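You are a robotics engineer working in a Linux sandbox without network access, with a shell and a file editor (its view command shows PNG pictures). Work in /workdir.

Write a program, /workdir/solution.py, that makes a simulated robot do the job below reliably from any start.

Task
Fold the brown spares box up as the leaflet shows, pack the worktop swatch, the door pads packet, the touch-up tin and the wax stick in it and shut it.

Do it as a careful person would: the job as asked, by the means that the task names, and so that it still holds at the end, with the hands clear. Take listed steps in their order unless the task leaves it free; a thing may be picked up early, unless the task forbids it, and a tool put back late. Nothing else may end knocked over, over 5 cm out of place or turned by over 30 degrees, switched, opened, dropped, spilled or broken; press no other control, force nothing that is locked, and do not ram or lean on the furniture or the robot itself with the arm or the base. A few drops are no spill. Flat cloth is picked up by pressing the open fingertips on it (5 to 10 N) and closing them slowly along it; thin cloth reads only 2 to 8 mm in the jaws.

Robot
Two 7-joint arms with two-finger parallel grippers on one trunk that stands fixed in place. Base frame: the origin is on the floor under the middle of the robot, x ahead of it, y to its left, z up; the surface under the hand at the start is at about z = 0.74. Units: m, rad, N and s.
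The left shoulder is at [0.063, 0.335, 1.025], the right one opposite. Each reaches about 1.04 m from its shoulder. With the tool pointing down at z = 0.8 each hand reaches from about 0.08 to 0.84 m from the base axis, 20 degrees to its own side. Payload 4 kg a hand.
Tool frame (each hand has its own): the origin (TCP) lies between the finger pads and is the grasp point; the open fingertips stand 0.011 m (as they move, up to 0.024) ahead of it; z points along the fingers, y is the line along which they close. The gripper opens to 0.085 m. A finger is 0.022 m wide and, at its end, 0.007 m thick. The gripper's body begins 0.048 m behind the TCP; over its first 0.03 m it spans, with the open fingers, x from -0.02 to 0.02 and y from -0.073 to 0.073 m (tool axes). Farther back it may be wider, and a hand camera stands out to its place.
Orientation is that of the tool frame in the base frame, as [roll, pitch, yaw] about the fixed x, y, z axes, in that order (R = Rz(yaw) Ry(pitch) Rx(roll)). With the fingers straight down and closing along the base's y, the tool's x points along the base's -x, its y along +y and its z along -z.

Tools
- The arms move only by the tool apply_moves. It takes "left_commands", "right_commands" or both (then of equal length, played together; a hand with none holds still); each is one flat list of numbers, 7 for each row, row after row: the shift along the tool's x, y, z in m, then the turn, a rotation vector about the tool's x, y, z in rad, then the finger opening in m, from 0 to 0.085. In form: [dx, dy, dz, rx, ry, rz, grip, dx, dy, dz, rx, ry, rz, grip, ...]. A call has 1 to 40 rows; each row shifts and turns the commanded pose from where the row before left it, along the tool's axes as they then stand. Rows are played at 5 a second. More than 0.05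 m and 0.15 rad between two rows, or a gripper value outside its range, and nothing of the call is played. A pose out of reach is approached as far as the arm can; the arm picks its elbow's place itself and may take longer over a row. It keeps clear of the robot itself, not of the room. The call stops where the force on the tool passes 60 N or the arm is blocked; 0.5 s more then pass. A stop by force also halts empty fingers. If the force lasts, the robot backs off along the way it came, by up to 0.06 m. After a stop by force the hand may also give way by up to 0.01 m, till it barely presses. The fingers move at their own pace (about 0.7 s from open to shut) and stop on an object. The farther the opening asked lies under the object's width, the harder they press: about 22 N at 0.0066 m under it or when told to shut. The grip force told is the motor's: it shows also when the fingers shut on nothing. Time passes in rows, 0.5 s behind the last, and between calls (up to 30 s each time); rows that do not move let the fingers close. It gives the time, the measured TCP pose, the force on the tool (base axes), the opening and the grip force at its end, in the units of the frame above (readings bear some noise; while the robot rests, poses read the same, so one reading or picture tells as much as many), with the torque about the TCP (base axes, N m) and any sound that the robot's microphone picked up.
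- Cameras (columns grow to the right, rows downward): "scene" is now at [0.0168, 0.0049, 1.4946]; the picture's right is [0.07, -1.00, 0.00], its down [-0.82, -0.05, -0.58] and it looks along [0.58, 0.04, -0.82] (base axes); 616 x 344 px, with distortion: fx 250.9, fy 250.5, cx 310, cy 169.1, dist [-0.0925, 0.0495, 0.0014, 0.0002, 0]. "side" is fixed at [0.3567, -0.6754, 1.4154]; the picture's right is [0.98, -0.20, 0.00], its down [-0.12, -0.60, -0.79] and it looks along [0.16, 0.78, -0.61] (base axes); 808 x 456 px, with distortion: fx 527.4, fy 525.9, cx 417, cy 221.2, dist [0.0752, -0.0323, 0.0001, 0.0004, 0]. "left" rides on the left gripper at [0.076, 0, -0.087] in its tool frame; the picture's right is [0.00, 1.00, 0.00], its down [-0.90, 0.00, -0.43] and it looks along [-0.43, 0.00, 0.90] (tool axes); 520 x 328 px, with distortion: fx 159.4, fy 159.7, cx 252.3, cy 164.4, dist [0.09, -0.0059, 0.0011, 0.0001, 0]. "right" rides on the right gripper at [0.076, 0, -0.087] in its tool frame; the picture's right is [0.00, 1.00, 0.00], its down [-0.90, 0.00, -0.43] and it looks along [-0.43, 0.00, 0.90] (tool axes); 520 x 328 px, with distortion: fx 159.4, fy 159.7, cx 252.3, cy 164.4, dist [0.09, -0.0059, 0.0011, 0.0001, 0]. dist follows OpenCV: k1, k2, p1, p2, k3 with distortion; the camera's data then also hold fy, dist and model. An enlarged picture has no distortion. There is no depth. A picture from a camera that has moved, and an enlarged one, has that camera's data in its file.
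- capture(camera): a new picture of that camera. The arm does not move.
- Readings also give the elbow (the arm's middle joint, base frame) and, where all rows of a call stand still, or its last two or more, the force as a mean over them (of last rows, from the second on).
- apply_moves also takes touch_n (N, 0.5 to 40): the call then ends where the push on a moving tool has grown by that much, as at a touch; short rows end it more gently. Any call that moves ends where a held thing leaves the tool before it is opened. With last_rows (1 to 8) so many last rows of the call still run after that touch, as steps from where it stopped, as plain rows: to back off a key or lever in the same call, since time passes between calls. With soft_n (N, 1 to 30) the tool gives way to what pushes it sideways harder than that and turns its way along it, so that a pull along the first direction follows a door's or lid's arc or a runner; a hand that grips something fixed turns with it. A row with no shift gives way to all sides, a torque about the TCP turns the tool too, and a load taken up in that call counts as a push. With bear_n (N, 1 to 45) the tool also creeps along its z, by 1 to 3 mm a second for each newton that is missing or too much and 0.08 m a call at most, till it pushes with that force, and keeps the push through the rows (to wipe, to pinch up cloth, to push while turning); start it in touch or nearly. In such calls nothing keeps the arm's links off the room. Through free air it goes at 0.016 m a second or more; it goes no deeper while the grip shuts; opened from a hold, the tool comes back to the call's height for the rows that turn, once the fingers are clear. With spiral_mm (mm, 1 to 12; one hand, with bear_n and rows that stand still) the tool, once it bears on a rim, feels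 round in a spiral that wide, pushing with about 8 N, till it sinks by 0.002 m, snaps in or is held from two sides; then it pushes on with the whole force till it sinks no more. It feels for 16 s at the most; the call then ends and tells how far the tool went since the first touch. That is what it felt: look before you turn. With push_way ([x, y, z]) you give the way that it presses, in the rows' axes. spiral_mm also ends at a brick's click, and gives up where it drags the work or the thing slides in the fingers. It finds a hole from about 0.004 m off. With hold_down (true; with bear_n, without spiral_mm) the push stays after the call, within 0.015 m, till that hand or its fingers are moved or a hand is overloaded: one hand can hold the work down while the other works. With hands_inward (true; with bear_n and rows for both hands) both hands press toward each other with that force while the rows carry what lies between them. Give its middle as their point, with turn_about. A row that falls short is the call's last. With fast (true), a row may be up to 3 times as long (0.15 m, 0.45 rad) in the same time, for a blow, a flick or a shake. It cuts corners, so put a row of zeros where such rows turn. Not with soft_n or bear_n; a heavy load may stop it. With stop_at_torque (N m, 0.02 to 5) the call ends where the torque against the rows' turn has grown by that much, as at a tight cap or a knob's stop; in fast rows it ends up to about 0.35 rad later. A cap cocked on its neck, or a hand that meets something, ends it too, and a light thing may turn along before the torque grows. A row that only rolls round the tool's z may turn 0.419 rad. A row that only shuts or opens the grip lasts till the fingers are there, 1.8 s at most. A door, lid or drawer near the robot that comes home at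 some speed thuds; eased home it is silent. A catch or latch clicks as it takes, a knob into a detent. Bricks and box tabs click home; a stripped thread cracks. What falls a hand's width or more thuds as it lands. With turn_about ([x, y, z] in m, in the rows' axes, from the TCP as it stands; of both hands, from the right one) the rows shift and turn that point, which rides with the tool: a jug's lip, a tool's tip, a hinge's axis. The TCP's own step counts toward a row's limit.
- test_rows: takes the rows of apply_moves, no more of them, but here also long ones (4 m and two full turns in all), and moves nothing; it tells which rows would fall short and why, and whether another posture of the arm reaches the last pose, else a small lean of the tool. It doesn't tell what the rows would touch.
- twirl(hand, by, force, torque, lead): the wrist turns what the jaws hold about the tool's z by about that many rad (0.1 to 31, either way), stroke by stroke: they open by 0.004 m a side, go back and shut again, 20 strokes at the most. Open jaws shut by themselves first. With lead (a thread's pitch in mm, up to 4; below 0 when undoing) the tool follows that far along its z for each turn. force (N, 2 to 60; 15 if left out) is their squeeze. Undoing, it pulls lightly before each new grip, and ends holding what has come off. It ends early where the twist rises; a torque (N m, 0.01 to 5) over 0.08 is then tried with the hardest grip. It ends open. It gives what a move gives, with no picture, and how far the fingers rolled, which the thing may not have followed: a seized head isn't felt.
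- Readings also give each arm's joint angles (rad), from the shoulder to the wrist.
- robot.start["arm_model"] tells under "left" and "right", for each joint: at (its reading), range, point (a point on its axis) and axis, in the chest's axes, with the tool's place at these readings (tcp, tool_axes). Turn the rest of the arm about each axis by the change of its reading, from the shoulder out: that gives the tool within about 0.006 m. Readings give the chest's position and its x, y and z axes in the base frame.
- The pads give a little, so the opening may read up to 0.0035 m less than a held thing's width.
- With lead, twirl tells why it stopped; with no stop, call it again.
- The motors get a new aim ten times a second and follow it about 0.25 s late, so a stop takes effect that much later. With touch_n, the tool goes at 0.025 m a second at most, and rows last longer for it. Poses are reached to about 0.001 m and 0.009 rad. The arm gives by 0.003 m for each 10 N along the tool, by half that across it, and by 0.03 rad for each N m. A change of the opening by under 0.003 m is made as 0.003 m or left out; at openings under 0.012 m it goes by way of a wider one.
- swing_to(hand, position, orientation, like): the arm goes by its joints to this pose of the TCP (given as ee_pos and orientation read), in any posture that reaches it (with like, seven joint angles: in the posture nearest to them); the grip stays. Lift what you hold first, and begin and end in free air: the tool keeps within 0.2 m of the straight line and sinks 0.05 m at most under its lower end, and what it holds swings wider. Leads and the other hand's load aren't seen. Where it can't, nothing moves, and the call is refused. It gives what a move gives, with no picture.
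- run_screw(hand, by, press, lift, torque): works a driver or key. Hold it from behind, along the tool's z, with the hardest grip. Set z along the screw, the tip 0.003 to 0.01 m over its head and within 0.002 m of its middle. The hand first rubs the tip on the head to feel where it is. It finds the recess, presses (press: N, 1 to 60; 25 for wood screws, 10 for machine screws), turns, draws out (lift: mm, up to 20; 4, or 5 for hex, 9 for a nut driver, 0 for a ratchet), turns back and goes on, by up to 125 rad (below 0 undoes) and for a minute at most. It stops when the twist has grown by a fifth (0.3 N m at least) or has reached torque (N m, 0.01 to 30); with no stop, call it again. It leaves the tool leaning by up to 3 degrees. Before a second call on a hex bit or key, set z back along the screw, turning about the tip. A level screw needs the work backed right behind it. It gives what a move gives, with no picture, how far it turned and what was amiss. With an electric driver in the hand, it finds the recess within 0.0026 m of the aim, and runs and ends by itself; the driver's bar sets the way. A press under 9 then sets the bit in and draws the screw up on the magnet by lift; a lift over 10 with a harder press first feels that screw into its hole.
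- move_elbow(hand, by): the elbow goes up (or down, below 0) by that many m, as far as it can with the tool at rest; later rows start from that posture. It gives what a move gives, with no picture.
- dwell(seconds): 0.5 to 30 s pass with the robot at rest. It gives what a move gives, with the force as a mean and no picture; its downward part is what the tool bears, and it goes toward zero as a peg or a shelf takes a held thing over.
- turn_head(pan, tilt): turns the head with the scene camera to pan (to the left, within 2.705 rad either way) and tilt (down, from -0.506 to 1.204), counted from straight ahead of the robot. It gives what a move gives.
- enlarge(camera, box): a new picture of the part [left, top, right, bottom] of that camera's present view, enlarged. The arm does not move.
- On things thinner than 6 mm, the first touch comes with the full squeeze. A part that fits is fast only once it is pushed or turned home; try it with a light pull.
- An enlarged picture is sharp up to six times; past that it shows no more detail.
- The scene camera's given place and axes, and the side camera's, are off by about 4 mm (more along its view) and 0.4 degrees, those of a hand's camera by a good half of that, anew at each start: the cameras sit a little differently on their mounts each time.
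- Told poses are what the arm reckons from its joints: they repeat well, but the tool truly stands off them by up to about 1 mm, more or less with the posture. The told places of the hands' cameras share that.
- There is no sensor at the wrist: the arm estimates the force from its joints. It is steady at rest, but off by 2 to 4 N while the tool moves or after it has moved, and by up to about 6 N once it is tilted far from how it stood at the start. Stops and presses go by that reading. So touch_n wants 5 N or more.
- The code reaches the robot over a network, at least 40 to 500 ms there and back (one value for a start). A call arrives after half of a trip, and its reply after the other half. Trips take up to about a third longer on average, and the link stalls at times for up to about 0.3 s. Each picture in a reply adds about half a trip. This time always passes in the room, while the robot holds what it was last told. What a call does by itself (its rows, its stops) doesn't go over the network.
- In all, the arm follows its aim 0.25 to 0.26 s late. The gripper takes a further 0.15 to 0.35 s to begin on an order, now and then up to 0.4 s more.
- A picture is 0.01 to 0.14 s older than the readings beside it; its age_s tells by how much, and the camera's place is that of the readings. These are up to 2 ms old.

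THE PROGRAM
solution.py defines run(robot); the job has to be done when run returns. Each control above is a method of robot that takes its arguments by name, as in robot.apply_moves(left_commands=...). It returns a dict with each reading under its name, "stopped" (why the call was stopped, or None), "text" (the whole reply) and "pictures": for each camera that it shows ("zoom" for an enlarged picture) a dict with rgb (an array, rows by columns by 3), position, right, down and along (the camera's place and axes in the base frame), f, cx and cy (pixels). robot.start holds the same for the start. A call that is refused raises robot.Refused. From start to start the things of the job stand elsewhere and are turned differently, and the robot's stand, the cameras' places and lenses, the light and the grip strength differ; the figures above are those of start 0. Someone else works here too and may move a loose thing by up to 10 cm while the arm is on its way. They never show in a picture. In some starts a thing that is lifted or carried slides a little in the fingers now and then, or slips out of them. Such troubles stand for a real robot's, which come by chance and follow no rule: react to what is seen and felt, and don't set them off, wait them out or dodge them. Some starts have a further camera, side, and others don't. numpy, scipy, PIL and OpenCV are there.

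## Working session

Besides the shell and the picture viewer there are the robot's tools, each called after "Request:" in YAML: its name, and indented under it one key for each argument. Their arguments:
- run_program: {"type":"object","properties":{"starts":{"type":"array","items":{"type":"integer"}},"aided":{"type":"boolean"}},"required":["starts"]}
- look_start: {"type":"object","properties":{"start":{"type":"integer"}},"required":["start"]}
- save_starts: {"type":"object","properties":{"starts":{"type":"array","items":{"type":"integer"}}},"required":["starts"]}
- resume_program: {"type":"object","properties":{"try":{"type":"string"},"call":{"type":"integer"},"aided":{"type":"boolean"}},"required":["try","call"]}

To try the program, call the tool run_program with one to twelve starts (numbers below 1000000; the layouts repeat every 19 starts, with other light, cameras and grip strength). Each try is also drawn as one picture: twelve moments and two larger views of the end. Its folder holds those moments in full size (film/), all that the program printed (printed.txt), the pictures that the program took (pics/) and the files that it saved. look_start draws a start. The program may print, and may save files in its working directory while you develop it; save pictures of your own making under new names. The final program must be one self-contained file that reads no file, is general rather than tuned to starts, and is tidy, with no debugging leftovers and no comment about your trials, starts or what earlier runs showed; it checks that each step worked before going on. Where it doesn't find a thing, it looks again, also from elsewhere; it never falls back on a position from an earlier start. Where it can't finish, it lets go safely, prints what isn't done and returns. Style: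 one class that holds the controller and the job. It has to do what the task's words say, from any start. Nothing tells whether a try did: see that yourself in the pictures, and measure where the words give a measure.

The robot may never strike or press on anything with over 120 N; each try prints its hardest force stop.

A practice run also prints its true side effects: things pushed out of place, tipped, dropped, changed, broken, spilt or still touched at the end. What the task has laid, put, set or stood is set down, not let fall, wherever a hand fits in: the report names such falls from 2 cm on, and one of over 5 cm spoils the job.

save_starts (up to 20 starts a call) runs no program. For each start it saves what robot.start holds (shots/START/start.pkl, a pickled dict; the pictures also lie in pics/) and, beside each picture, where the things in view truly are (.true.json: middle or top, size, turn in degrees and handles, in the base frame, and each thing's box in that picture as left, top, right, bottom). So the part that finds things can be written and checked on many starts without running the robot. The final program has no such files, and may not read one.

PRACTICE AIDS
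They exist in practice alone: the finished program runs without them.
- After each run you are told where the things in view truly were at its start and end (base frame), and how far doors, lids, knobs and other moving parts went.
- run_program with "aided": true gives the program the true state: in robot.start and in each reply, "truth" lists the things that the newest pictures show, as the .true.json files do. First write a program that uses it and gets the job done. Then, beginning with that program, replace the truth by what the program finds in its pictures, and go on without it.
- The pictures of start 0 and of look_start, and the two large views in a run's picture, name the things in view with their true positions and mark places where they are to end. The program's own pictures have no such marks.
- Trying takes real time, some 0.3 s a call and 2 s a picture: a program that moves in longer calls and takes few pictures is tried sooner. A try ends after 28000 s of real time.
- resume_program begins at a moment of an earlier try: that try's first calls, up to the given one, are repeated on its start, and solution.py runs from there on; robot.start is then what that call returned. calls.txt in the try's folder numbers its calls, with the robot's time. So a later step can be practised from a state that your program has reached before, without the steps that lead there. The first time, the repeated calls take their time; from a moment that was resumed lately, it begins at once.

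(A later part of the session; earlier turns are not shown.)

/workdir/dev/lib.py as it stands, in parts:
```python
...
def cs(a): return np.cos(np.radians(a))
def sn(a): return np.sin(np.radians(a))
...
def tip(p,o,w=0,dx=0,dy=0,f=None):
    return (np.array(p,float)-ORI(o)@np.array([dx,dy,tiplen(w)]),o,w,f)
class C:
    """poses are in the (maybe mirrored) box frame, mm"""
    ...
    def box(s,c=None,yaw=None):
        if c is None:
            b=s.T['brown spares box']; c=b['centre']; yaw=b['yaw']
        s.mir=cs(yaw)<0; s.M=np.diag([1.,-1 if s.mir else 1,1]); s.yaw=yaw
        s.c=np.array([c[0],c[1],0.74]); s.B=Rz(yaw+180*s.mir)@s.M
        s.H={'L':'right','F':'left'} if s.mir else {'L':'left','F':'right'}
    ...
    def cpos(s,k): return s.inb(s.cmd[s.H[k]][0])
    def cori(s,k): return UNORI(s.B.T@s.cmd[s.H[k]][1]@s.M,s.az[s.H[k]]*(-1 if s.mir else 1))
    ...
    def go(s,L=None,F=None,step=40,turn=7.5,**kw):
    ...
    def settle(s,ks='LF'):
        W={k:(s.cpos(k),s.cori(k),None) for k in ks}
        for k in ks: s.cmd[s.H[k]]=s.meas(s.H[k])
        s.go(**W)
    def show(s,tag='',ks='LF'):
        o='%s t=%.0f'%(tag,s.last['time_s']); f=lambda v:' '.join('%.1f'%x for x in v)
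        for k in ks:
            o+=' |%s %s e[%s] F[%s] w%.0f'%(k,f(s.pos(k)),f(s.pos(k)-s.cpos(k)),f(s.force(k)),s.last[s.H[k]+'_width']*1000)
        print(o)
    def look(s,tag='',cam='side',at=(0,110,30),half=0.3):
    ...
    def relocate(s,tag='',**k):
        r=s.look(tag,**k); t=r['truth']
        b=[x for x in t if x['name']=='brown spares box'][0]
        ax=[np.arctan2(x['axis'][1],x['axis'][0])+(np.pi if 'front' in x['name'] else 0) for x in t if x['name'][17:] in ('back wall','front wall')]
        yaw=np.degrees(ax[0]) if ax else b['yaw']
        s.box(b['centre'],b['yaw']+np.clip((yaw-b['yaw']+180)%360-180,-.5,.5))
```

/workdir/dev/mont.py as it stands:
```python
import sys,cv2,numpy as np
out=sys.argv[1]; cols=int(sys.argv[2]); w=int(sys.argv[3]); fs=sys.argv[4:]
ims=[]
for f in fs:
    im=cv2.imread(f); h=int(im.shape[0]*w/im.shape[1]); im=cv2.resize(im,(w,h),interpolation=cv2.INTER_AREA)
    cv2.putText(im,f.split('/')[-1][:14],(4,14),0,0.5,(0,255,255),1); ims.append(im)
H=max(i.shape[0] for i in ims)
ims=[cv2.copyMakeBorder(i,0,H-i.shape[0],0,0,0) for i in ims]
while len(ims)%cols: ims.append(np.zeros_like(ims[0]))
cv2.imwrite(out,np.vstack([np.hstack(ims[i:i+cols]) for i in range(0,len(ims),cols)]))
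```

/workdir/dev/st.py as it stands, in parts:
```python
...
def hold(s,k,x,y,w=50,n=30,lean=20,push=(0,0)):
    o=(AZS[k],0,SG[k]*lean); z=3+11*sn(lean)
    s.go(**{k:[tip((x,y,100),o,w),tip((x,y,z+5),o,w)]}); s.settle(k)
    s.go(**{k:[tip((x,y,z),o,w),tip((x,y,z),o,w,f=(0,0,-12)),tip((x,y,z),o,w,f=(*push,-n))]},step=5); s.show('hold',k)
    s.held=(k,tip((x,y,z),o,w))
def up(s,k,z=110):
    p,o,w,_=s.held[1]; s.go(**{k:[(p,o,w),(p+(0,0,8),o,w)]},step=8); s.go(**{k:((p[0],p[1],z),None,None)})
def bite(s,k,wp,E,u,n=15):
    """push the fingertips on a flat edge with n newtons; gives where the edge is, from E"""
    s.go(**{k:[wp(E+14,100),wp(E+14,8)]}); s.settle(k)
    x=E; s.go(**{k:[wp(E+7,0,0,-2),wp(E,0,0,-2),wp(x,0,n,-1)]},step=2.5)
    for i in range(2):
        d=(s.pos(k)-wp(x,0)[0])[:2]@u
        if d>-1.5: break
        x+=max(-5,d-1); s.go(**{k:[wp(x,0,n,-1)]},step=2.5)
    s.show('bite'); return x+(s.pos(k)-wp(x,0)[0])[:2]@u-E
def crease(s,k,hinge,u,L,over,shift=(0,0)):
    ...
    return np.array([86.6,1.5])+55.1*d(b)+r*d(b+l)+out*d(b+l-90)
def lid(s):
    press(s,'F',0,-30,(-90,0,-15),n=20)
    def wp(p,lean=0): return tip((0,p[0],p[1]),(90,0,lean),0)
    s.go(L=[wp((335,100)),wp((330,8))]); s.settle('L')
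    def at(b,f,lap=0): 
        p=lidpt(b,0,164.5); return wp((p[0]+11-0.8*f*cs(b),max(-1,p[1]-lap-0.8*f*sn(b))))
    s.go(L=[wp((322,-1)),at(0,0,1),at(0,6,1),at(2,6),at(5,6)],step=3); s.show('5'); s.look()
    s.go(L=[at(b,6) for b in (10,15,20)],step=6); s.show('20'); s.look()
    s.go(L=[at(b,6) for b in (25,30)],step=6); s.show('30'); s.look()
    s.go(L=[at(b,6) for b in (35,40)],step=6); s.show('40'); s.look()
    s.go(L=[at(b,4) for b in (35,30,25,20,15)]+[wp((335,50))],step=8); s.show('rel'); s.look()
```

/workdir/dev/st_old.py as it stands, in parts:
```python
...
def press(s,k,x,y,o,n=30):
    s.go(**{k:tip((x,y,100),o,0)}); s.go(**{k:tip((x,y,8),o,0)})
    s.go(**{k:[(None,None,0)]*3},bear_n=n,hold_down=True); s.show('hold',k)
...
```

Request:
resume_program:
  try: "runs/030_start14"
  call: 102
  aided: true

```text
start 14: the program ran to its end; ended at 222 s after 21 calls; force stops 1, the hardest at 61 N; side effects: spares box is still touched; picture: runs/033_start14/film.png
truly, at the start (base frame, m): brown spares box middle [0.471, 0.035, 0.741], turned -176.0 degrees; worktop swatch middle [0.468, 0.37, 0.75], turned -162.0 degrees; brown spares box inside top [0.471, 0.033, 0.743], turned -176.0 degrees; door pads packet middle [0.54, -0.441, 0.75], turned -119.0 degrees; touch-up tin middle [0.597, 0.271, 0.753], turned -119.0 degrees; wax stick middle [0.755, 0.199, 0.749], turned 65.0 degrees; brown spares box back wall middle [0.478, -0.079, 0.741], turned to -0.0 degrees (shut 90.0, open 0.0); brown spares box right back ear middle [0.359, -0.085, 0.741], turned to 0.0 degrees (shut 90.0, open 0.0); brown spares box lid middle [0.485, -0.188, 0.741], turned to 0.0 degrees (shut 90.0, open 0.0); brown spares box right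 lid wing middle [0.377, -0.198, 0.741], turned to 0.0 degrees (shut 90.0, open 0.0); brown spares box left back ear middle [0.597, -0.07, 0.741], turned to 0.0 degrees (shut 90.0, open 0.0); brown spares box right side middle [0.352, 0.027, 0.741], turned to -0.0 degrees (shut 90.0, open 0.0); brown spares box left lid wing middle [0.594, -0.185, 0.741], turned to 0.0 degrees (shut 90.0, open 0.0); brown spares box inner wall middle [0.46, 0.21, 0.741], turned to -0.0 degrees (shut 90.0, open 0.0); brown spares box wall top middle [0.462, 0.18, 0.741], turned to -0.0 degrees (shut 90.0, open 0.0); brown spares box left side middle [0.59, 0.042, 0.741], turned to 0.0 degrees (shut 90.0, open 0.0)
truly, at the end (base frame, m): brown spares box middle [0.484, 0.03, 0.741], turned -177.0 degrees; worktop swatch middle [0.468, 0.37, 0.75], turned -162.0 degrees; brown spares box inside top [0.484, 0.028, 0.743], turned -177.0 degrees; door pads packet middle [0.54, -0.441, 0.75], turned -119.0 degrees; touch-up tin middle [0.597, 0.271, 0.753], turned -119.0 degrees; wax stick middle [0.755, 0.199, 0.749], turned 65.0 degrees; brown spares box wall top middle [0.48, 0.114, 0.797], turned to 79.1 degrees (shut 90.0, open 0.0); brown spares box inner wall middle [0.48, 0.11, 0.771], turned to 100.0 degrees (shut 90.0, open 0.0); brown spares box front wall middle [0.48, 0.117, 0.769], turned to 89.6 degrees (shut 90.0, open 0.0); brown spares box back wall middle [0.489, -0.084, 0.742], turned to 0.0 degrees (shut 90.0, open 0.0); brown spares box right back ear middle [0.425, -0.061, 0.77], turned to 79.9 degrees (shut 90.0, open 0.0); brown spares box left back ear middle [0.551, -0.054, 0.77], turned to 81.5 degrees (shut 90.0, open 0.0); brown spares box left front ear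 middle [0.543, 0.116, 0.77], turned to 89.6 degrees (shut 90.0, open 0.0); brown spares box right side middle [0.392, 0.026, 0.769], turned to 88.8 degrees (shut 90.0, open 0.0); brown spares box left side middle [0.576, 0.034, 0.769], turned to 88.8 degrees (shut 90.0, open 0.0); brown spares box lid middle [0.494, -0.193, 0.742], turned to -0.0 degrees (shut 90.0, open 0.0)
truly, parts that move: brown spares box back wall turns from 90 (shut) to 0 (open) degrees: -0 at the start, -0 to 0.6 on the way, 0 at the end; brown spares box right back ear turns from 90 (shut) to 0 (open) degrees: 0 at the start, 0 to 79.9 on the way, 79.9 at the end; brown spares box lid turns from 90 (shut) to 0 (open) degrees: 0 at the start, 0 to 0 on the way, -0 at the end; brown spares box right lid wing turns from 90 (shut) to 0 (open) degrees: 0 at the start, 0 to 0 on the way, 0 at the end; brown spares box left back ear turns from 90 (shut) to 0 (open) degrees: 0 at the start, 0 to 81.5 on the way, 81.5 at the end; brown spares box right side turns from 90 (shut) to 0 (open) degrees: -0 at the start, -0 to 88.8 on the way, 88.8 at the end; brown spares box left lid wing turns from 90 (shut) to 0 (open) degrees: 0 at the start, 0 to 0 on the way, 0 at the end; brown spares box inner wall turns from 90 (shut) to 0 (open) degrees: -0 at the start, -0 to 119.8 on the way, 100 at the end
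  LOOK  [-1.   -0.07  1.  ] 1 t0 FRONT=89 INNER=110 TOP=57 far_be=82 far_fe=90 far_side=87 nr_be=80 nr_fe=90 nr_side=87
lean t=208 |L 0.6 42.4 19.1 e[5.5 -5.1 13.3] F[-0.2 -4.4 25.4] w74 |F 6.5 -80.0 40.0 e[-1.4 0.0 1.5] F[-0.1 3.4 4.4] w23
  LOOK  [0. 0. 1.] 0 t0 FRONT=90 INNER=114 TOP=51 far_be=82 far_fe=90 far_side=88 nr_be=80 nr_side=88
touch t=210 |L 0.5 42.4 19.2 e[5.4 -5.1 13.4] F[-0.2 -4.5 25.0] w74 |F 4.8 -80.7 35.4 e[-2.1 1.9 5.7] F[-1.9 3.8 14.3] w23
  LOOK  [0. 0. 1.] 0 t0 FRONT=90 INNER=111 TOP=56 far_be=82 far_fe=90 far_side=88 nr_be=80 nr_side=88
shut t=212 |L 0.4 42.4 19.2 e[5.3 -5.1 13.4] F[-0.3 -4.4 25.1] w74 |F 4.8 -83.0 34.6 e[-1.5 1.2 6.5] F[-1.0 4.0 18.2] w9
  LOOK  [0. 0. 1.] 0 t0 FRONT=90 INNER=120 TOP=60 far_be=82 far_fe=90 far_side=88 nr_be=80 nr_side=88
push t=213 |L 0.3 42.4 19.2 e[5.2 -5.1 13.4] F[0.3 -5.0 24.1] w74 |F 4.6 -83.1 34.1 e[0.5 2.4 13.8] F[-1.6 4.4 35.8] w10
  LOOK  [0. 0. 1.] 0 t0 FRONT=90 INNER=119 TOP=61 far_be=82 far_fe=90 far_side=88 nr_be=80 nr_side=88
push t=214 |L 0.3 42.5 19.2 e[5.2 -5.0 13.4] F[0.3 -5.3 24.0] w74 |F 3.9 -83.6 32.9 e[1.6 3.0 19.3] F[-1.5 6.1 46.3] w10
  LOOK  [0. 0. 1.] 0 t0 FRONT=90 INNER=115 TOP=64 far_be=82 far_fe=90 far_side=88 nr_be=80 nr_side=88
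push t=216 |L 0.2 42.5 19.2 e[5.1 -5.0 13.4] F[0.4 -5.2 23.8] w74 |F 3.4 -83.5 31.2 e[2.6 4.0 22.1] F[-0.0 7.5 51.3] w10
  LOOK  [0. 0. 1.] 0 t0 FRONT=90 INNER=106 TOP=74 far_be=82 far_fe=90 far_side=88 nr_be=80 nr_side=88
   ! heard: click, click | stops so far: 1, the hardest at 61 N | stopped in row 3 (left hand): the force on the tool passed its limit at 61 N (the readings are from after the stop)
push t=217 |L 1.4 42.4 21.3 e[6.3 -5.1 15.5] F[-2.4 -0.0 5.4] w69 |F 3.8 -84.5 30.6 e[0.0 0.0 0.0] F[-1.6 -0.1 5.3] w10
  LOOK  [ 0.06 -1.    2.  ] 0 t0 FRONT=90 INNER=100 TOP=80 far_be=82 far_fe=90 far_side=89 nr_be=80 nr_side=89
   ! stops so far: 1, the hardest at 61 N
   ! stops so far: 1, the hardest at 61 N
  LOOK  [4.99 0.3  1.  ] 0 t0 FRONT=90 INNER=100 TOP=79 far_be=82 far_fe=90 far_side=89 nr_be=80 nr_side=89
```

```bash
cd /workdir
python - <<'E'
import re
t=open('dev/st.py').read()
t=t.replace("x=E; s.go(**{k:[wp(E+7,0,0,-2),wp(E,0,0,-2),wp(x,0,n,-1)]},step=2.5)","x=E; s.go(**{k:[wp(E+10,1),wp(E,1),wp(E,1,3,0),wp(E,0,4,-3),wp(x,0,n,-1)]},step=2.5)")
t=t[:t.index('def lid(s):')]
t+='''def lid_up(s):
    hold(s,'F',0,-20)
    def wp(x,z,n=0,v=0,lean=0): return tip((0,86.6+x,z),(90,0,lean),0,f=(0,-n,v))
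    du=bite(s,'L',wp,230.6,np.array([0,1.]),6)
    def edge(b,n,lap=1.5): return wp(du+219*cs(b)+11,1.5+219*sn(b)-lap,n*cs(b),0.8*cs(b)-n*sn(b)*0.7)
    s.go(L=[edge(b,6) for b in (2,4,6,10,15,20)],step=8); s.show('20'); s.look()
    s.go(L=[edge(b,6) for b in (25,30,35,40)],step=8); s.show('40'); s.look()
    s.go(L=[edge(b,6,l) for b,l in ((45,3),(50,5),(55,8),(60,11))],step=8); s.show('60'); s.look()
    s.go(L=[edge(b,3,l) for b,l in ((70,15),(80,15),(90,15),(100,15))],step=8); s.show('100'); s.look()
    s.go(L=[edge(b,0,15) for b in (90,80,70,60,50,40,35)],step=15); s.show('rel'); s.look()
'''
open('dev/st.py','w').write(t)
E
cat > dev/e14.py <<'E'
def run(robot):
    s=C(robot); s.box((0.504,0.039),-179); s.relocate(); s.show()
    s.go(L=((*s.cpos('L')[:2],130),None,None),F=((*s.cpos('F')[:2],130),None,None)); print(s.cori('L'),s.cori('F'))
    s.go(L=tip((0,300,120),90,0),F=tip((0,100,120),(-90,0,-20),50)); s.go(L=tip((0,300,120),-180,0))
    hold(s,'F',0,164)
    crease(s,'L',(-87,218),(-1,0),48,172,(0,40)); up(s,'F')
    s.go(L=tip((-60,340,120),-180,0)); s.go(L=tip((-60,340,120),90,0))
    lid_up(s)
E
cat dev/lib.py dev/st.py dev/e14.py > solution.py
```

```text
(no output)
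```

Request:
resume_program:
  try: "runs/025_start14"
  call: 124
  aided: true

```text
start 14: the program ran to its end; ended at 336 s after 44 calls; force stops 0; side effects: spares box is still touched; picture: runs/034_start14/film.png
truly, at the start (base frame, m): brown spares box middle [0.471, 0.035, 0.741], turned -176.0 degrees; worktop swatch middle [0.468, 0.37, 0.75], turned -162.0 degrees; brown spares box inside top [0.471, 0.033, 0.743], turned -176.0 degrees; door pads packet middle [0.54, -0.441, 0.75], turned -119.0 degrees; touch-up tin middle [0.597, 0.271, 0.753], turned -119.0 degrees; wax stick middle [0.755, 0.199, 0.749], turned 65.0 degrees; brown spares box back wall middle [0.478, -0.079, 0.741], turned to -0.0 degrees (shut 90.0, open 0.0); brown spares box right back ear middle [0.359, -0.085, 0.741], turned to 0.0 degrees (shut 90.0, open 0.0); brown spares box lid middle [0.485, -0.188, 0.741], turned to 0.0 degrees (shut 90.0, open 0.0); brown spares box right lid wing middle [0.377, -0.198, 0.741], turned to 0.0 degrees (shut 90.0, open 0.0); brown spares box left back ear middle [0.597, -0.07, 0.741], turned to 0.0 degrees (shut 90.0, open 0.0); brown spares box right side middle [0.352, 0.027, 0.741], turned to -0.0 degrees (shut 90.0, open 0.0); brown spares box left lid wing middle [0.594, -0.185, 0.741], turned to 0.0 degrees (shut 90.0, open 0.0); brown spares box inner wall middle [0.46, 0.21, 0.741], turned to -0.0 degrees (shut 90.0, open 0.0); brown spares box wall top middle [0.462, 0.18, 0.741], turned to -0.0 degrees (shut 90.0, open 0.0); brown spares box left side middle [0.59, 0.042, 0.741], turned to 0.0 degrees (shut 90.0, open 0.0)
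truly, at the end (base frame, m): brown spares box middle [0.506, 0.041, 0.741], turned -177.0 degrees; worktop swatch middle [0.468, 0.37, 0.75], turned -162.0 degrees; brown spares box inside top [0.506, 0.039, 0.743], turned -177.0 degrees; door pads packet middle [0.54, -0.441, 0.75], turned -119.0 degrees; touch-up tin middle [0.597, 0.271, 0.753], turned -119.0 degrees; wax stick middle [0.755, 0.199, 0.749], turned 65.0 degrees; brown spares box inner wall middle [0.502, 0.121, 0.769], turned to 88.6 degrees (shut 90.0, open 0.0); brown spares box front wall middle [0.502, 0.128, 0.769], turned to 89.5 degrees (shut 90.0, open 0.0); brown spares box wall top middle [0.502, 0.125, 0.796], turned to 90.7 degrees (shut 90.0, open 0.0); brown spares box left front ear middle [0.565, 0.127, 0.769], turned to 89.6 degrees (shut 90.0, open 0.0); brown spares box lid flap middle [0.519, -0.255, 0.788], turned to 99.3 degrees (shut 90.0, open 0.0); brown spares box right side middle [0.414, 0.037, 0.769], turned to 89.3 degrees (shut 90.0, open 0.0); brown spares box left side middle [0.598, 0.045, 0.769], turned to 89.3 degrees (shut 90.0, open 0.0); brown spares box right back ear middle [0.447, -0.049, 0.769], turned to 81.2 degrees (shut 90.0, open 0.0); brown spares box left back ear middle [0.572, -0.042, 0.769], turned to 84.2 degrees (shut 90.0, open 0.0); brown spares box lid middle [0.516, -0.181, 0.755], turned to 5.8 degrees (shut 90.0, open 0.0)
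truly, parts that move: brown spares box back wall turns from 90 (shut) to 0 (open) degrees: -0 at the start, -0 to 2.2 on the way, 2.2 at the end; brown spares box right back ear turns from 90 (shut) to 0 (open) degrees: 0 at the start, 0 to 81.2 on the way, 81.2 at the end; brown spares box lid turns from 90 (shut) to 0 (open) degrees: 0 at the start, 0 to 27.4 on the way, 5.8 at the end; brown spares box right lid wing turns from 90 (shut) to 0 (open) degrees: 0 at the start, 0 to 172 on the way, 98.9 at the end; brown spares box left back ear turns from 90 (shut) to 0 (open) degrees: 0 at the start, 0 to 84.2 on the way, 84.2 at the end; brown spares box right side turns from 90 (shut) to 0 (open) degrees: -0 at the start, -0 to 89.4 on the way, 89.3 at the end; brown spares box left lid wing turns from 90 (shut) to 0 (open) degrees: 0 at the start, 0 to 100.1 on the way, 100 at the end; brown spares box inner wall turns from 90 (shut) to 0 (open) degrees: -0 at the start, -0 to 88.6 on the way, 88.6 at the end
_wing=100 nr_be=81 nr_side=89 nr_wing=2
 t=244 |L -0.4 342.1 142.0 e[0.0 0.0 0.0] F[-2.8 -0.7 0.0] w44 |F -1.0 142.7 140.3 e[0.0 0.0 0.0] F[1.6 0.2 -0.8] w48
[89.7825  0.0331 -0.2293] [-89.737   -0.0214 -14.7826]
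hold t=259 |F -1.9 157.2 25.0 e[4.0 6.5 21.5] F[0.7 2.7 27.3] w53
bite t=268 |L -136.9 220.5 24.8 e[-9.0 2.5 -0.8] F[-13.3 2.7 0.7] w0 |F 1.9 155.9 24.5 e[7.8 5.2 21.0] F[3.3 2.4 27.0] w53
broke du=-9.1 t=270 |L -127.8 220.9 50.6 e[-6.6 2.9 -0.2] F[-11.8 2.7 0.8] w0 |F 2.5 155.6 24.8 e[8.4 4.9 21.3] F[5.3 2.4 26.3] w53
  LOOK  [ 2.01 -0.98  2.  ] -2 t0 FLAP=100 INNER=88 far_be=84 far_side=89 far_wing=100 nr_be=81 nr_side=89 nr_wing=34
  LOOK rel [ 2.01 -0.98  2.  ] -2 t0 FLAP=100 INNER=88 far_be=84 far_side=89 far_wing=100 nr_be=81 nr_side=89 nr_wing=14
over t=283 |L -52.7 257.7 32.2 e[0.9 -0.7 3.4] F[0.1 -0.6 8.8] w0 |F 2.5 155.6 24.8 e[8.4 4.9 21.3] F[4.9 2.4 26.6] w53
  LOOK held [ 2.01 -0.98  2.  ] -2 t0 FLAP=100 INNER=88 far_be=84 far_side=89 far_wing=100 nr_be=81 nr_side=89 nr_wing=172
  LOOK rel [ 2.02 -1.98  2.  ] -2 t0 FLAP=100 INNER=88 far_be=84 far_side=89 far_wing=100 nr_be=81 nr_side=89 nr_wing=99
hold t=311 |F -1.8 -26.3 24.8 e[4.0 4.7 17.1] F[3.4 3.0 27.9] w53
bite t=317 |L 0.4 316.4 24.3 e[0.6 3.5 0.8] F[-0.8 6.8 4.0] w0 |F -1.6 -26.4 24.9 e[4.2 4.6 17.2] F[3.4 3.0 27.9] w53
20 t=320 |L 0.2 301.6 99.0 e[0.4 3.0 0.4] F[-1.7 6.8 2.0] w0 |F -1.8 -26.5 24.9 e[4.0 4.5 17.2] F[3.2 2.8 27.9] w53
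  LOOK  [0. 0. 1.] 0 t0 FLAP=100 FRONT=90 INNER=89 TOP=91 far_fe=90 far_side=89 far_wing=100 lid=13 nr_side=89 nr_wing=99
40 t=323 |L 0.3 260.6 163.9 e[0.8 -0.8 0.1] F[1.4 2.9 0.0] w0 |F -1.8 -26.5 24.9 e[4.0 4.5 17.2] F[3.3 2.7 28.1] w53
  LOOK  [0. 0. 1.] 0 t0 FLAP=100 FRONT=90 INNER=89 TOP=91 far_be=84 far_side=89 far_wing=100 lid=27 nr_be=81 nr_side=89
60 t=326 |L 1.4 203.6 201.5 e[2.1 -0.8 -1.0] F[-2.0 1.1 1.3] w0 |F -1.7 -26.6 24.9 e[4.1 4.4 17.2] F[3.0 2.5 28.1] w53
  LOOK  [0. 0. 1.] 0 t0 BACK=2 FLAP=99 FRONT=90 INNER=89 TOP=91 far_be=84 far_fe=90 far_side=89 nr_be=81 nr_side=89
100 t=331 |L 2.0 58.3 223.2 e[2.4 -1.1 -1.4] F[-0.4 1.3 1.7] w0 |F -1.8 -26.6 24.9 e[4.0 4.4 17.2] F[3.0 2.5 28.2] w53
  LOOK  [0. 0. 1.] 0 t0 BACK=2 FRONT=90 INNER=89 TOP=91 far_be=84 far_fe=90 far_side=89 lid=6 nr_be=81 nr_side=89
rel t=336 |L 1.6 275.6 135.6 e[1.4 -0.6 -0.9] F[-0.6 -0.3 1.5] w0 |F -1.8 -26.7 24.9 e[4.0 4.3 17.2] F[2.8 2.2 28.5] w53
  LOOK  [0. 0. 1.] 0 t0 FLAP=99 FRONT=90 INNER=89 TOP=91 far_be=84 far_fe=90 far_side=89 lid=6 nr_be=81 nr_side=89
```

```bash
cd /workdir && grep -n "" runs/034_start14/calls.txt | awk '$2>305' | head -12; python - <<'E'
t=open('dev/st.py').read()
t=t[:t.index('def lid_up(s):')]
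t+='''def lid_up(s,held=False):
    if not held: hold(s,'F',0,-20)
    def wp(x,z,n=0,v=0,lean=0): return tip((0,x,z),(90,0,lean),0,f=(0,-n,v))
    du=bite(s,'L',wp,317.2,np.array([0,1.]),12)
    def edge(a,n): return wp(du+141.7+164.5*cs(a)+11,164.5*sn(a),n*cs(a),min(1,a/8)-n*sn(a)*0.7)
    s.go(L=[edge(a,12) for a in (2,4,7,10,14,18,22,26,30,34)],step=8); s.show('34'); s.look()
    s.go(L=[edge(a,n) for a,n in ((26,9),(18,6),(12,2))]+[wp(330,25),wp(330,8)],step=8); s.show('rel'); s.look()
    def at(c,n,lap): return wp(du+86.6+217.5*cs(c)+11,1.5+217.5*sn(c)-lap,n,0)
    s.go(L=[at(9,0,27),at(9,4,27)]+[at(c,4,27) for c in (12,16,20,25,30)],step=8); s.show('30'); s.look()
    s.go(L=[at(c,3,27) for c in (40,50,60)],step=10); s.show('60'); s.look()
    s.go(L=[at(c,3,25) for c in (70,80,90)],step=10); s.show('90'); s.look()
    s.go(L=[at(c,3,25) for c in (100,110)],step=10); s.show('110'); s.look()
    s.go(L=[at(c,0,25) for c in (100,90,80,70,60,50)],step=15); s.show('rel'); s.look()
'''
open('dev/st.py','w').write(t)
E
cat > dev/e14.py <<'E'
def run(robot):
    s=C(robot); s.box((0.504,0.039),-179); s.relocate(); s.show()
    lid_up(s)
E
cat dev/lib.py dev/st.py dev/e14.py > solution.py; cat runs/034_start14/calls.txt | tail -26
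```

```text
152:152 305.3 s apply_moves
153:153 308.2 s apply_moves
154:154 309.0 s apply_moves
155:155 311.3 s apply_moves
156:156 313.6 s apply_moves
157:157 314.4 s apply_moves
158:158 317.3 s apply_moves
159:159 320.3 s apply_moves
160:160 320.4 s enlarge
161:161 323.4 s apply_moves
162:162 323.4 s enlarge
163:163 326.5 s apply_moves
143 283.2 s apply_moves
144 286.8 s dwell
145 286.9 s enlarge
146 291.5 s apply_moves
147 291.6 s enlarge
148 293.1 s apply_moves
149 293.9 s apply_moves
150 295.6 s apply_moves
151 297.6 s apply_moves
152 305.3 s apply_moves
153 308.2 s apply_moves
154 309.0 s apply_moves
155 311.3 s apply_moves
156 313.6 s apply_moves
157 314.4 s apply_moves
158 317.3 s apply_moves
159 320.3 s apply_moves
160 320.4 s enlarge
161 323.4 s apply_moves
162 323.4 s enlarge
163 326.5 s apply_moves
164 326.5 s enlarge
165 331.1 s apply_moves
166 331.2 s enlarge
167 335.8 s apply_moves
168 335.9 s enlarge
```

Request:
resume_program:
  try: "runs/034_start14"
  call: 152
  aided: true

```text
start 14: the program ran to its end; ended at 344 s after 22 calls; force stops 0; side effects: spares box is still touched; picture: runs/035_start14/film.png
truly, at the start (base frame, m): brown spares box middle [0.471, 0.035, 0.741], turned -176.0 degrees; worktop swatch middle [0.468, 0.37, 0.75], turned -162.0 degrees; brown spares box inside top [0.471, 0.033, 0.743], turned -176.0 degrees; door pads packet middle [0.54, -0.441, 0.75], turned -119.0 degrees; touch-up tin middle [0.597, 0.271, 0.753], turned -119.0 degrees; wax stick middle [0.755, 0.199, 0.749], turned 65.0 degrees; brown spares box back wall middle [0.478, -0.079, 0.741], turned to -0.0 degrees (shut 90.0, open 0.0); brown spares box right back ear middle [0.359, -0.085, 0.741], turned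 to 0.0 degrees (shut 90.0, open 0.0); brown spares box lid middle [0.485, -0.188, 0.741], turned to 0.0 degrees (shut 90.0, open 0.0); brown spares box right lid wing middle [0.377, -0.198, 0.741], turned to 0.0 degrees (shut 90.0, open 0.0); brown spares box left back ear middle [0.597, -0.07, 0.741], turned to 0.0 degrees (shut 90.0, open 0.0); brown spares box right side middle [0.352, 0.027, 0.741], turned to -0.0 degrees (shut 90.0, open 0.0); brown spares box left lid wing middle [0.594, -0.185, 0.741], turned to 0.0 degrees (shut 90.0, open 0.0); brown spares box inner wall middle [0.46, 0.21, 0.741], turned to -0.0 degrees (shut 90.0, open 0.0); brown spares box wall top middle [0.462, 0.18, 0.741], turned to -0.0 degrees (shut 90.0, open 0.0); brown spares box left side middle [0.59, 0.042, 0.741], turned to 0.0 degrees (shut 90.0, open 0.0)
truly, at the end (base frame, m): brown spares box middle [0.506, 0.041, 0.741], turned -177.0 degrees; worktop swatch middle [0.468, 0.37, 0.75], turned -162.0 degrees; brown spares box inside top [0.506, 0.039, 0.743], turned -177.0 degrees; door pads packet middle [0.54, -0.441, 0.75], turned -119.0 degrees; touch-up tin middle [0.597, 0.271, 0.753], turned -119.0 degrees; wax stick middle [0.755, 0.199, 0.749], turned 65.0 degrees; brown spares box inner wall middle [0.503, 0.121, 0.769], turned to 88.6 degrees (shut 90.0, open 0.0); brown spares box front wall middle [0.502, 0.128, 0.769], turned to 89.5 degrees (shut 90.0, open 0.0); brown spares box wall top middle [0.502, 0.125, 0.796], turned to 90.7 degrees (shut 90.0, open 0.0); brown spares box right side middle [0.414, 0.037, 0.769], turned to 89.3 degrees (shut 90.0, open 0.0); brown spares box left side middle [0.598, 0.045, 0.769], turned to 89.3 degrees (shut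 90.0, open 0.0); brown spares box lid flap middle [0.519, -0.245, 0.814], turned to 99.5 degrees (shut 90.0, open 0.0); brown spares box right back ear middle [0.447, -0.049, 0.769], turned to 81.2 degrees (shut 90.0, open 0.0); brown spares box left back ear middle [0.573, -0.042, 0.769], turned to 84.2 degrees (shut 90.0, open 0.0); brown spares box lid middle [0.516, -0.178, 0.768], turned to 16.0 degrees (shut 90.0, open 0.0); brown spares box back wall middle [0.511, -0.073, 0.742], turned to 1.9 degrees (shut 90.0, open 0.0)
truly, parts that move: brown spares box back wall turns from 90 (shut) to 0 (open) degrees: -0 at the start, -0 to 1.9 on the way, 1.9 at the end; brown spares box right back ear turns from 90 (shut) to 0 (open) degrees: 0 at the start, 0 to 81.2 on the way, 81.2 at the end; brown spares box lid turns from 90 (shut) to 0 (open) degrees: 0 at the start, 0 to 51.5 on the way, 16 at the end; brown spares box right lid wing turns from 90 (shut) to 0 (open) degrees: 0 at the start, 0 to 172 on the way, 98.8 at the end; brown spares box left back ear turns from 90 (shut) to 0 (open) degrees: 0 at the start, 0 to 84.2 on the way, 84.2 at the end; brown spares box right side turns from 90 (shut) to 0 (open) degrees: -0 at the start, -0 to 89.4 on the way, 89.3 at the end; brown spares box left lid wing turns from 90 (shut) to 0 (open) degrees: 0 at the start, 0 to 100.1 on the way, 100 at the end; brown spares box inner wall turns from 90 (shut) to 0 (open) degrees: -0 at the start, -0 to 88.6 on the way, 88.6 at the end
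  LOOK  [ 2.03 -1.96  2.  ] -2 t0 FLAP=100 TOP=91 far_be=84 far_side=89 far_wing=100 nr_be=81 nr_side=89 nr_wing=99
 t=305 |L -63.7 338.8 145.4 e[0.0 0.0 0.0] F[-0.5 1.2 0.5] w0 |F -1.1 157.0 109.6 e[0.0 0.0 0.0] F[1.7 0.5 -0.6] w50
hold t=312 |F -1.4 -27.1 24.8 e[4.4 3.9 17.1] F[0.2 0.5 30.1] w53
bite t=317 |L -0.6 316.4 24.8 e[-0.4 7.8 1.2] F[-1.6 12.1 5.0] w0 |F -1.4 -27.1 24.8 e[4.4 3.9 17.1] F[0.5 0.5 30.1] w53
34 t=321 |L -0.7 286.8 117.5 e[0.1 5.6 3.3] F[-0.1 8.5 4.7] w0 |F -1.3 -27.3 24.8 e[4.4 3.7 17.1] F[0.2 0.1 30.3] w53
  LOOK  [0. 0. 1.] 0 t0 FLAP=104 FRONT=90 INNER=89 TOP=91 far_fe=90 far_side=89 far_wing=100 lid=35 nr_be=81 nr_side=89
rel t=325 |L -1.0 330.6 32.4 e[-1.0 0.6 0.4] F[-1.8 -1.8 2.2] w0 |F -1.3 -27.4 24.8 e[4.4 3.6 17.1] F[0.4 0.2 30.4] w53
  LOOK  [0. 0. 1.] 0 t0 FLAP=100 FRONT=90 INNER=89 TOP=91 far_be=84 far_fe=90 far_side=89 lid=11 nr_be=81 nr_side=89
30 t=329 |L -1.4 283.0 108.1 e[-1.4 0.7 0.8] F[-0.3 3.1 -0.7] w0 |F -1.3 -27.4 24.8 e[4.4 3.6 17.1] F[0.3 0.1 30.5] w53
  LOOK  [0. 0. 1.] 0 t0 FLAP=100 FRONT=90 INNER=89 TOP=91 far_fe=90 far_side=89 far_wing=100 lid=29 nr_side=89 nr_wing=99
60 t=333 |L -1.5 204.3 187.1 e[-1.5 0.9 0.1] F[-1.5 0.4 -0.5] w0 |F -1.3 -27.4 24.8 e[4.4 3.6 17.1] F[0.3 -0.1 30.6] w53
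  LOOK  [0. 0. 1.] 0 t0 FLAP=100 FRONT=90 INNER=89 TOP=91 far_side=89 far_wing=100 lid=52 nr_be=81 nr_side=89 nr_wing=99
90 t=336 |L -2.0 94.6 217.8 e[-2.0 0.0 -0.5] F[-1.4 0.7 0.9] w0 |F -1.3 -27.4 24.8 e[4.4 3.6 17.1] F[0.3 0.0 30.2] w53
  LOOK  [0. 0. 1.] 0 t0 BACK=2 FRONT=90 INNER=89 TOP=91 far_be=84 far_fe=90 far_side=89 nr_be=81 nr_side=89 nr_wing=99
110 t=339 |L -1.3 20.7 205.6 e[-1.3 0.4 0.3] F[0.1 -0.6 -0.5] w0 |F -1.3 -27.4 24.8 e[4.4 3.6 17.1] F[0.3 0.0 30.6] w53
  LOOK  [0. 0. 1.] 0 t0 BACK=2 FRONT=90 INNER=89 TOP=91 far_be=84 far_fe=90 far_side=89 lid=16 nr_be=81 nr_side=89
rel t=344 |L -0.8 237.4 167.7 e[-0.8 0.8 0.6] F[-0.7 0.9 1.9] w0 |F -1.3 -27.4 24.8 e[4.4 3.6 17.1] F[0.3 0.0 30.4] w53
  LOOK  [0. 0. 1.] 0 t0 BACK=2 FLAP=100 FRONT=90 INNER=89 TOP=91 far_be=84 far_side=89 lid=16 nr_be=81 nr_side=89
```

```bash
cd /workdir/runs/035_start14/pics; ls *zoom.png | tr '\n' ' '; python /workdir/dev/mont.py /tmp/m.png 3 520 $(ls *zoom.png | tail -7 | head -6)
```

```text
193_zoom.png 202_zoom.png 205_zoom.png 207_zoom.png 209_zoom.png 211_zoom.png 213_zoom.png 216_zoom.png 
```

View /tmp/m.png

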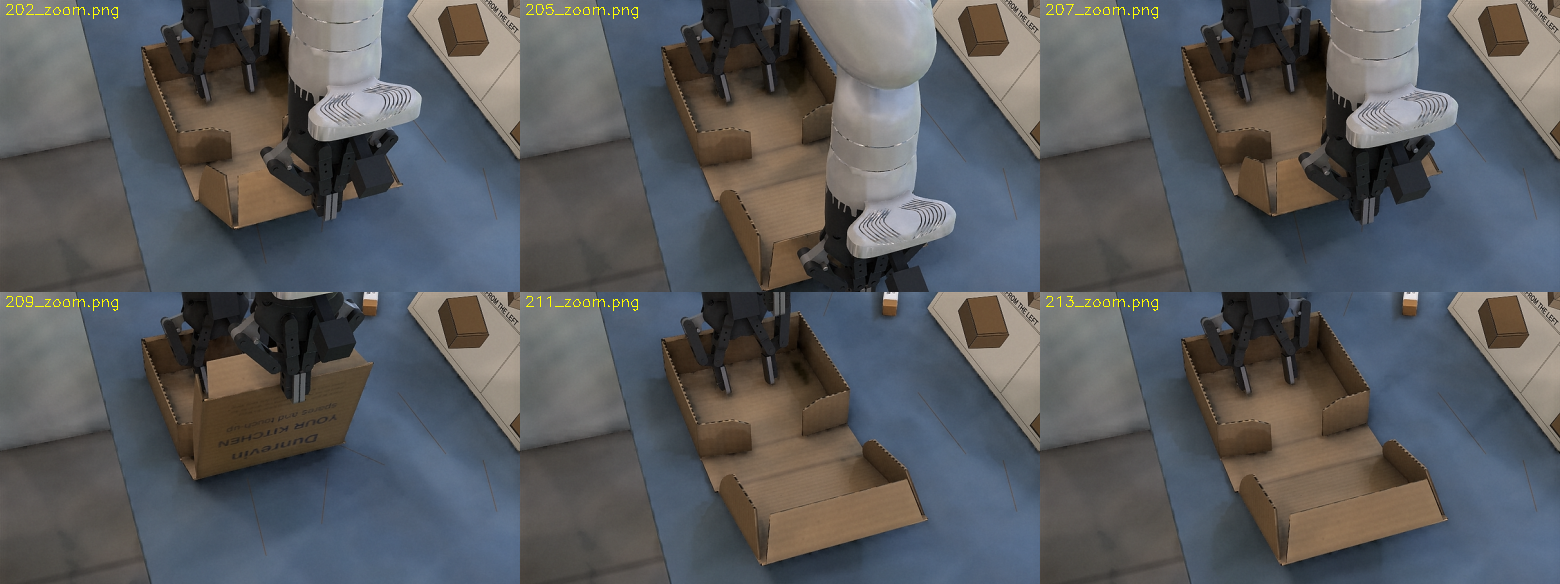

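```bash
cd /workdir
python - <<'E'
t=open('dev/st.py').read()
t=t[:t.index('def lid_up(s,held=False):')]
t+='''def under(rho,th,lean,f=1):
    """upper corner of L's fingertips at this radius and angle about the back crease"""
    return tip((0,86.6+rho*cs(th)+11*cs(lean),1.5+rho*sn(th)-11*sn(lean)),(90,0,lean),0,f=(0,-f*sn(th),f*cs(th)))
def lid_up(s):
    hold(s,'F',0,-40,lean=10)
    def wp(x,z,n=0,v=0,lean=0): return tip((0,x,z),(90,0,lean),0,f=(0,-n,v))
    du=bite(s,'L',wp,317.2,np.array([0,1.]),12)
    def edge(a,n): return wp(du+141.7+164.5*cs(a)+11,164.5*sn(a),n*cs(a),min(1,a/8)-n*sn(a)*0.7)
    s.go(L=[edge(a,12) for a in (2,4,7,10,14,18,22,26,30,34)],step=8); s.show('34'); s.look()
    s.go(L=[edge(a,n) for a,n in ((26,9),(18,6),(12,2))]+[wp(330,25)],step=8); s.show('rel'); s.look()
    s.go(L=[under(228,5,20),under(222,4,35),under(205,4.5,35),under(200,10,38),under(198,18,45),under(196,26,52)],step=10); s.show('26'); s.look()
    s.go(L=[under(190,34,55),under(178,42,55),under(165,50,50)],step=10); s.show('50'); s.look()
    s.go(L=[under(155,60,42),under(150,70,32)],step=10); s.show('70'); s.look()
    s.go(L=[under(150,80,22),under(150,90,12),under(150,99,10)],step=10); s.show('99'); s.look()
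    s.go(L=[under(150,90,12),under(150,80,22),under(150,70,32),under(155,60,42),under(160,48,50),under(165,38,55),under(240,30,45)],step=15); s.show('rel'); s.look()
    up(s,'F')
def shut(s):
    o=(-90,0,-20)
    s.go(F=[tip((0,-88,110),o,0),tip((0,-88,64),o,0)]); s.settle('F')
    s.go(F=[tip((0,-88,58),o,0),tip((0,-88,58),o,0,f=(0,0,-20))],step=5); s.show('F'); 
    s.go(L=[under(165,38,55),under(160,48,50),under(155,60,42),under(150,70,32),under(150,80,22),under(150,90,12)],step=12); s.show('90'); s.look()
    def on(l,r,lean=10,f=2):
        return tip((0,86.6-r*sn(l)+1.5*cs(l)+(11*cs(lean) if l<70 else 0),56.6+r*cs(l)+1.5*sn(l)+(-11*sn(lean))),(90,0,lean),0,f=(0,-f*cs(l),-f*sn(l)))
    s.go(L=[on(l,100) for l in (5,15,25,35,45)],step=8); s.show('l45'); s.look()
    s.go(F=[tip((0,-88,62),o,0),tip((0,-130,110),o,0),tip((0,-200,130),o,0)],step=20); s.look()
    s.go(L=[on(l,r,a) for l,r,a in ((55,103,8),(62,105,5),(69,107,0))],step=6); s.show('l69'); s.look()
    s.go(L=[on(l,r,0) for l,r in ((75,98),(80,98))],step=4); s.show('l80'); s.look()
    s.go(L=[on(85,100,0,4),on(90,100,0,6)],step=4); s.show('l90'); s.look()
    s.go(L=[on(90,100,0,20)],step=4); s.show('l90'); s.look()
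    s.go(L=[on(90,100,0,0),on(85,100,0,0),on(75,100,0,0),tip((0,0,150),90,0)],step=6); s.show('rel'); s.look()
    s.r.dwell(seconds=10); s.look()
'''
open('dev/st.py','w').write(t)
E
cat > dev/e14.py <<'E'
def run(robot):
    s=C(robot); s.box((0.504,0.039),-179); s.relocate(); s.box((0.506,0.041),-177); s.show()
    lid_up(s); shut(s)
E
cat dev/lib.py dev/st.py dev/e14.py > solution.py
```

```text
(no output)
```

Request:
resume_program:
  try: "runs/034_start14"
  call: 152
  aided: true

```text
start 14: the program ran to its end; ended at 384 s after 46 calls; force stops 0; side effects: spares box lid is still touched; picture: runs/036_start14/film.png
truly, at the start (base frame, m): brown spares box middle [0.471, 0.035, 0.741], turned -176.0 degrees; worktop swatch middle [0.468, 0.37, 0.75], turned -162.0 degrees; brown spares box inside top [0.471, 0.033, 0.743], turned -176.0 degrees; door pads packet middle [0.54, -0.441, 0.75], turned -119.0 degrees; touch-up tin middle [0.597, 0.271, 0.753], turned -119.0 degrees; wax stick middle [0.755, 0.199, 0.749], turned 65.0 degrees; brown spares box back wall middle [0.478, -0.079, 0.741], turned to -0.0 degrees (shut 90.0, open 0.0); brown spares box right back ear middle [0.359, -0.085, 0.741], turned to 0.0 degrees (shut 90.0, open 0.0); brown spares box lid middle [0.485, -0.188, 0.741], turned to 0.0 degrees (shut 90.0, open 0.0); brown spares box right lid wing middle [0.377, -0.198, 0.741], turned to 0.0 degrees (shut 90.0, open 0.0); brown spares box left back ear middle [0.597, -0.07, 0.741], turned to 0.0 degrees (shut 90.0, open 0.0); brown spares box right side middle [0.352, 0.027, 0.741], turned to -0.0 degrees (shut 90.0, open 0.0); brown spares box left lid wing middle [0.594, -0.185, 0.741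], turned to 0.0 degrees (shut 90.0, open 0.0); brown spares box inner wall middle [0.46, 0.21, 0.741], turned to -0.0 degrees (shut 90.0, open 0.0); brown spares box wall top middle [0.462, 0.18, 0.741], turned to -0.0 degrees (shut 90.0, open 0.0); brown spares box left side middle [0.59, 0.042, 0.741], turned to 0.0 degrees (shut 90.0, open 0.0)
truly, at the end (base frame, m): brown spares box middle [0.504, 0.062, 0.741], turned -177.0 degrees; worktop swatch middle [0.468, 0.37, 0.75], turned -162.0 degrees; brown spares box inside top [0.504, 0.061, 0.743], turned -177.0 degrees; door pads packet middle [0.54, -0.441, 0.75], turned -119.0 degrees; touch-up tin middle [0.597, 0.271, 0.753], turned -119.0 degrees; wax stick middle [0.755, 0.199, 0.749], turned 65.0 degrees; brown spares box lid flap middle [0.504, 0.061, 0.869], turned to 99.7 degrees (shut 90.0, open 0.0); brown spares box lid middle [0.508, -0.01, 0.831], turned to 99.5 degrees (shut 90.0, open 0.0); brown spares box left lid wing middle [0.589, 0.012, 0.819], turned to 105.0 degrees (shut 90.0, open 0.0); brown spares box right lid wing middle [0.426, 0.002, 0.819], turned to 104.0 degrees (shut 90.0, open 0.0); brown spares box wall top middle [0.499, 0.146, 0.797], turned to 83.4 degrees (shut 90.0, open 0.0); brown spares box front wall middle [0.499, 0.149, 0.769], turned to 89.5 degrees (shut 90.0, open 0.0); brown spares box inner wall middle [0.499, 0.142, 0.77], turned to 95.8 degrees (shut 90.0, open 0.0); brown spares box left back ear middle [0.589, 0.011, 0.769], turned to 159.0 degrees (shut 90.0, open 0.0); brown spares box left side middle [0.596, 0.068, 0.769], turned to 88.7 degrees (shut 90.0, open 0.0); brown spares box right back ear middle [0.425, 0.002, 0.769], turned to 160.1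 degrees (shut 90.0, open 0.0)
truly, parts that move: brown spares box back wall turns from 90 (shut) to 0 (open) degrees: -0 at the start, -0 to 55.2 on the way, 50.3 at the end; brown spares box right back ear turns from 90 (shut) to 0 (open) degrees: 0 at the start, 0 to 160.1 on the way, 160.1 at the end; brown spares box lid turns from 90 (shut) to 0 (open) degrees: 0 at the start, 0 to 117.1 on the way, 99.5 at the end; brown spares box right lid wing turns from 90 (shut) to 0 (open) degrees: 0 at the start, 0 to 132.1 on the way, 104 at the end; brown spares box left back ear turns from 90 (shut) to 0 (open) degrees: 0 at the start, 0 to 172 on the way, 159 at the end; brown spares box right side turns from 90 (shut) to 0 (open) degrees: -0 at the start, -0 to 89.4 on the way, 88.7 at the end; brown spares box left lid wing turns from 90 (shut) to 0 (open) degrees: 0 at the start, 0 to 132.1 on the way, 105 at the end; brown spares box inner wall turns from 90 (shut) to 0 (open) degrees: -0 at the start, -0 to 95.8 on the way, 95.8 at the end
0 INNER=89 TOP=91 far_side=89 far_wing=104 lid=84 nr_be=137 nr_side=89 nr_wing=104
rel t=342 |L -0.4 318.0 130.2 e[-0.6 -0.8 -1.0] F[-1.3 -1.1 -0.7] w0 |F -1.5 -44.0 24.1 e[4.3 3.3 17.0] F[0.4 0.5 28.6] w53
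  LOOK  [ 0.05 -1.    1.  ] 0 t0 FLAP=100 FRONT=90 INNER=89 TOP=91 far_be=84 far_fe=90 far_side=89 lid=39 nr_be=81 nr_side=89
F t=349 |L -0.4 317.8 129.9 e[-0.6 -1.0 -1.3] F[-1.7 -0.7 -0.2] w0 |F -1.0 -96.1 79.5 e[2.9 2.1 10.5] F[2.8 1.3 17.1] w0
90 t=354 |L 1.6 101.4 171.5 e[1.6 -0.2 -1.3] F[-0.9 3.1 1.6] w0 |F -1.1 -97.3 79.3 e[2.7 0.9 10.3] F[1.5 -0.9 17.6] w0
  LOOK  [ 0.05 -1.    3.  ] 0 t1 BACK=30 FLAP=100 FRONT=90 INNER=89 TOP=91 far_side=89 far_wing=100 lid=82 nr_side=89 nr_wing=99
l45 t=358 |L 1.8 30.6 148.2 e[2.1 -0.5 -1.1] F[-0.3 0.7 1.9] w0 |F -1.1 -96.5 79.4 e[2.7 1.7 10.4] F[1.7 0.1 17.5] w0
  LOOK  [-0.95 -1.05  2.  ] 0 t0 BACK=55 FLAP=100 FRONT=90 INNER=89 TOP=91 far_side=89 far_wing=112 lid=87 nr_side=89 nr_wing=112
  LOOK  [-0.84 -3.05  1.  ] 0 t0 BACK=54 FLAP=100 TOP=91 far_be=155 far_side=89 far_wing=112 lid=88 nr_be=155 nr_side=89 nr_wing=112
l69 t=363 |L 2.2 -2.1 117.7 e[2.6 -0.1 -1.4] F[0.3 0.8 2.2] w0 |F -0.8 -208.2 152.4 e[-0.8 -0.0 -0.1] F[0.6 0.8 1.6] w0
  LOOK  [ -1.06 -18.08   1.  ] 0 t0 BACK=50 FLAP=100 INNER=89 TOP=91 far_be=166 far_side=89 far_wing=112 lid=107 nr_side=89 nr_wing=111
l80 t=365 |L 2.5 -10.3 99.3 e[3.0 -0.7 1.5] F[-1.6 0.9 5.1] w0 |F -0.9 -208.1 152.5 e[-0.9 0.1 -0.0] F[0.6 0.9 1.6] w0
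  LOOK  [ -0.95 -20.08   1.  ] 0 t0 FLAP=100 FRONT=90 INNER=89 TOP=91 far_be=172 far_side=89 far_wing=113 lid=116 nr_side=89 nr_wing=113
l90 t=367 |L 2.7 -13.5 92.1 e[4.0 -1.1 14.3] F[-4.6 5.2 26.3] w0 |F -1.6 -208.0 152.8 e[-1.6 0.2 0.3] F[0.8 0.8 1.8] w0
  LOOK  [ -0.95 -20.08   1.  ] 0 t0 FLAP=100 FRONT=90 INNER=89 TOP=90 far_be=172 far_side=89 far_wing=130 lid=117 nr_side=89 nr_wing=130
l90 t=368 |L 2.5 -14.2 90.5 e[6.7 -4.1 22.6] F[-5.6 5.1 38.9] w0 |F -1.7 -208.0 152.9 e[-1.7 0.2 0.4] F[0.7 0.9 1.7] w0
  LOOK  [ -0.95 -20.08   1.  ] 0 t0 FLAP=100 FRONT=90 INNER=93 TOP=86 far_be=172 far_side=89 far_wing=132 lid=117 nr_side=89 nr_wing=132
rel t=373 |L 2.9 -0.1 172.7 e[2.9 -0.1 -1.3] F[0.1 1.0 0.5] w0 |F -1.2 -208.1 152.5 e[-1.2 0.1 -0.0] F[0.8 0.7 1.7] w0
  LOOK  [ -0.9  -21.08   1.  ] 0 t0 FLAP=100 FRONT=90 INNER=96 TOP=83 far_be=159 far_side=89 far_wing=105 lid=100 nr_be=160 nr_wing=104
  LOOK  [ -0.9  -21.08   1.  ] 0 t0 FLAP=100 FRONT=90 INNER=96 TOP=83 far_be=159 far_side=89 far_wing=105 lid=100 nr_be=160 nr_wing=104
```

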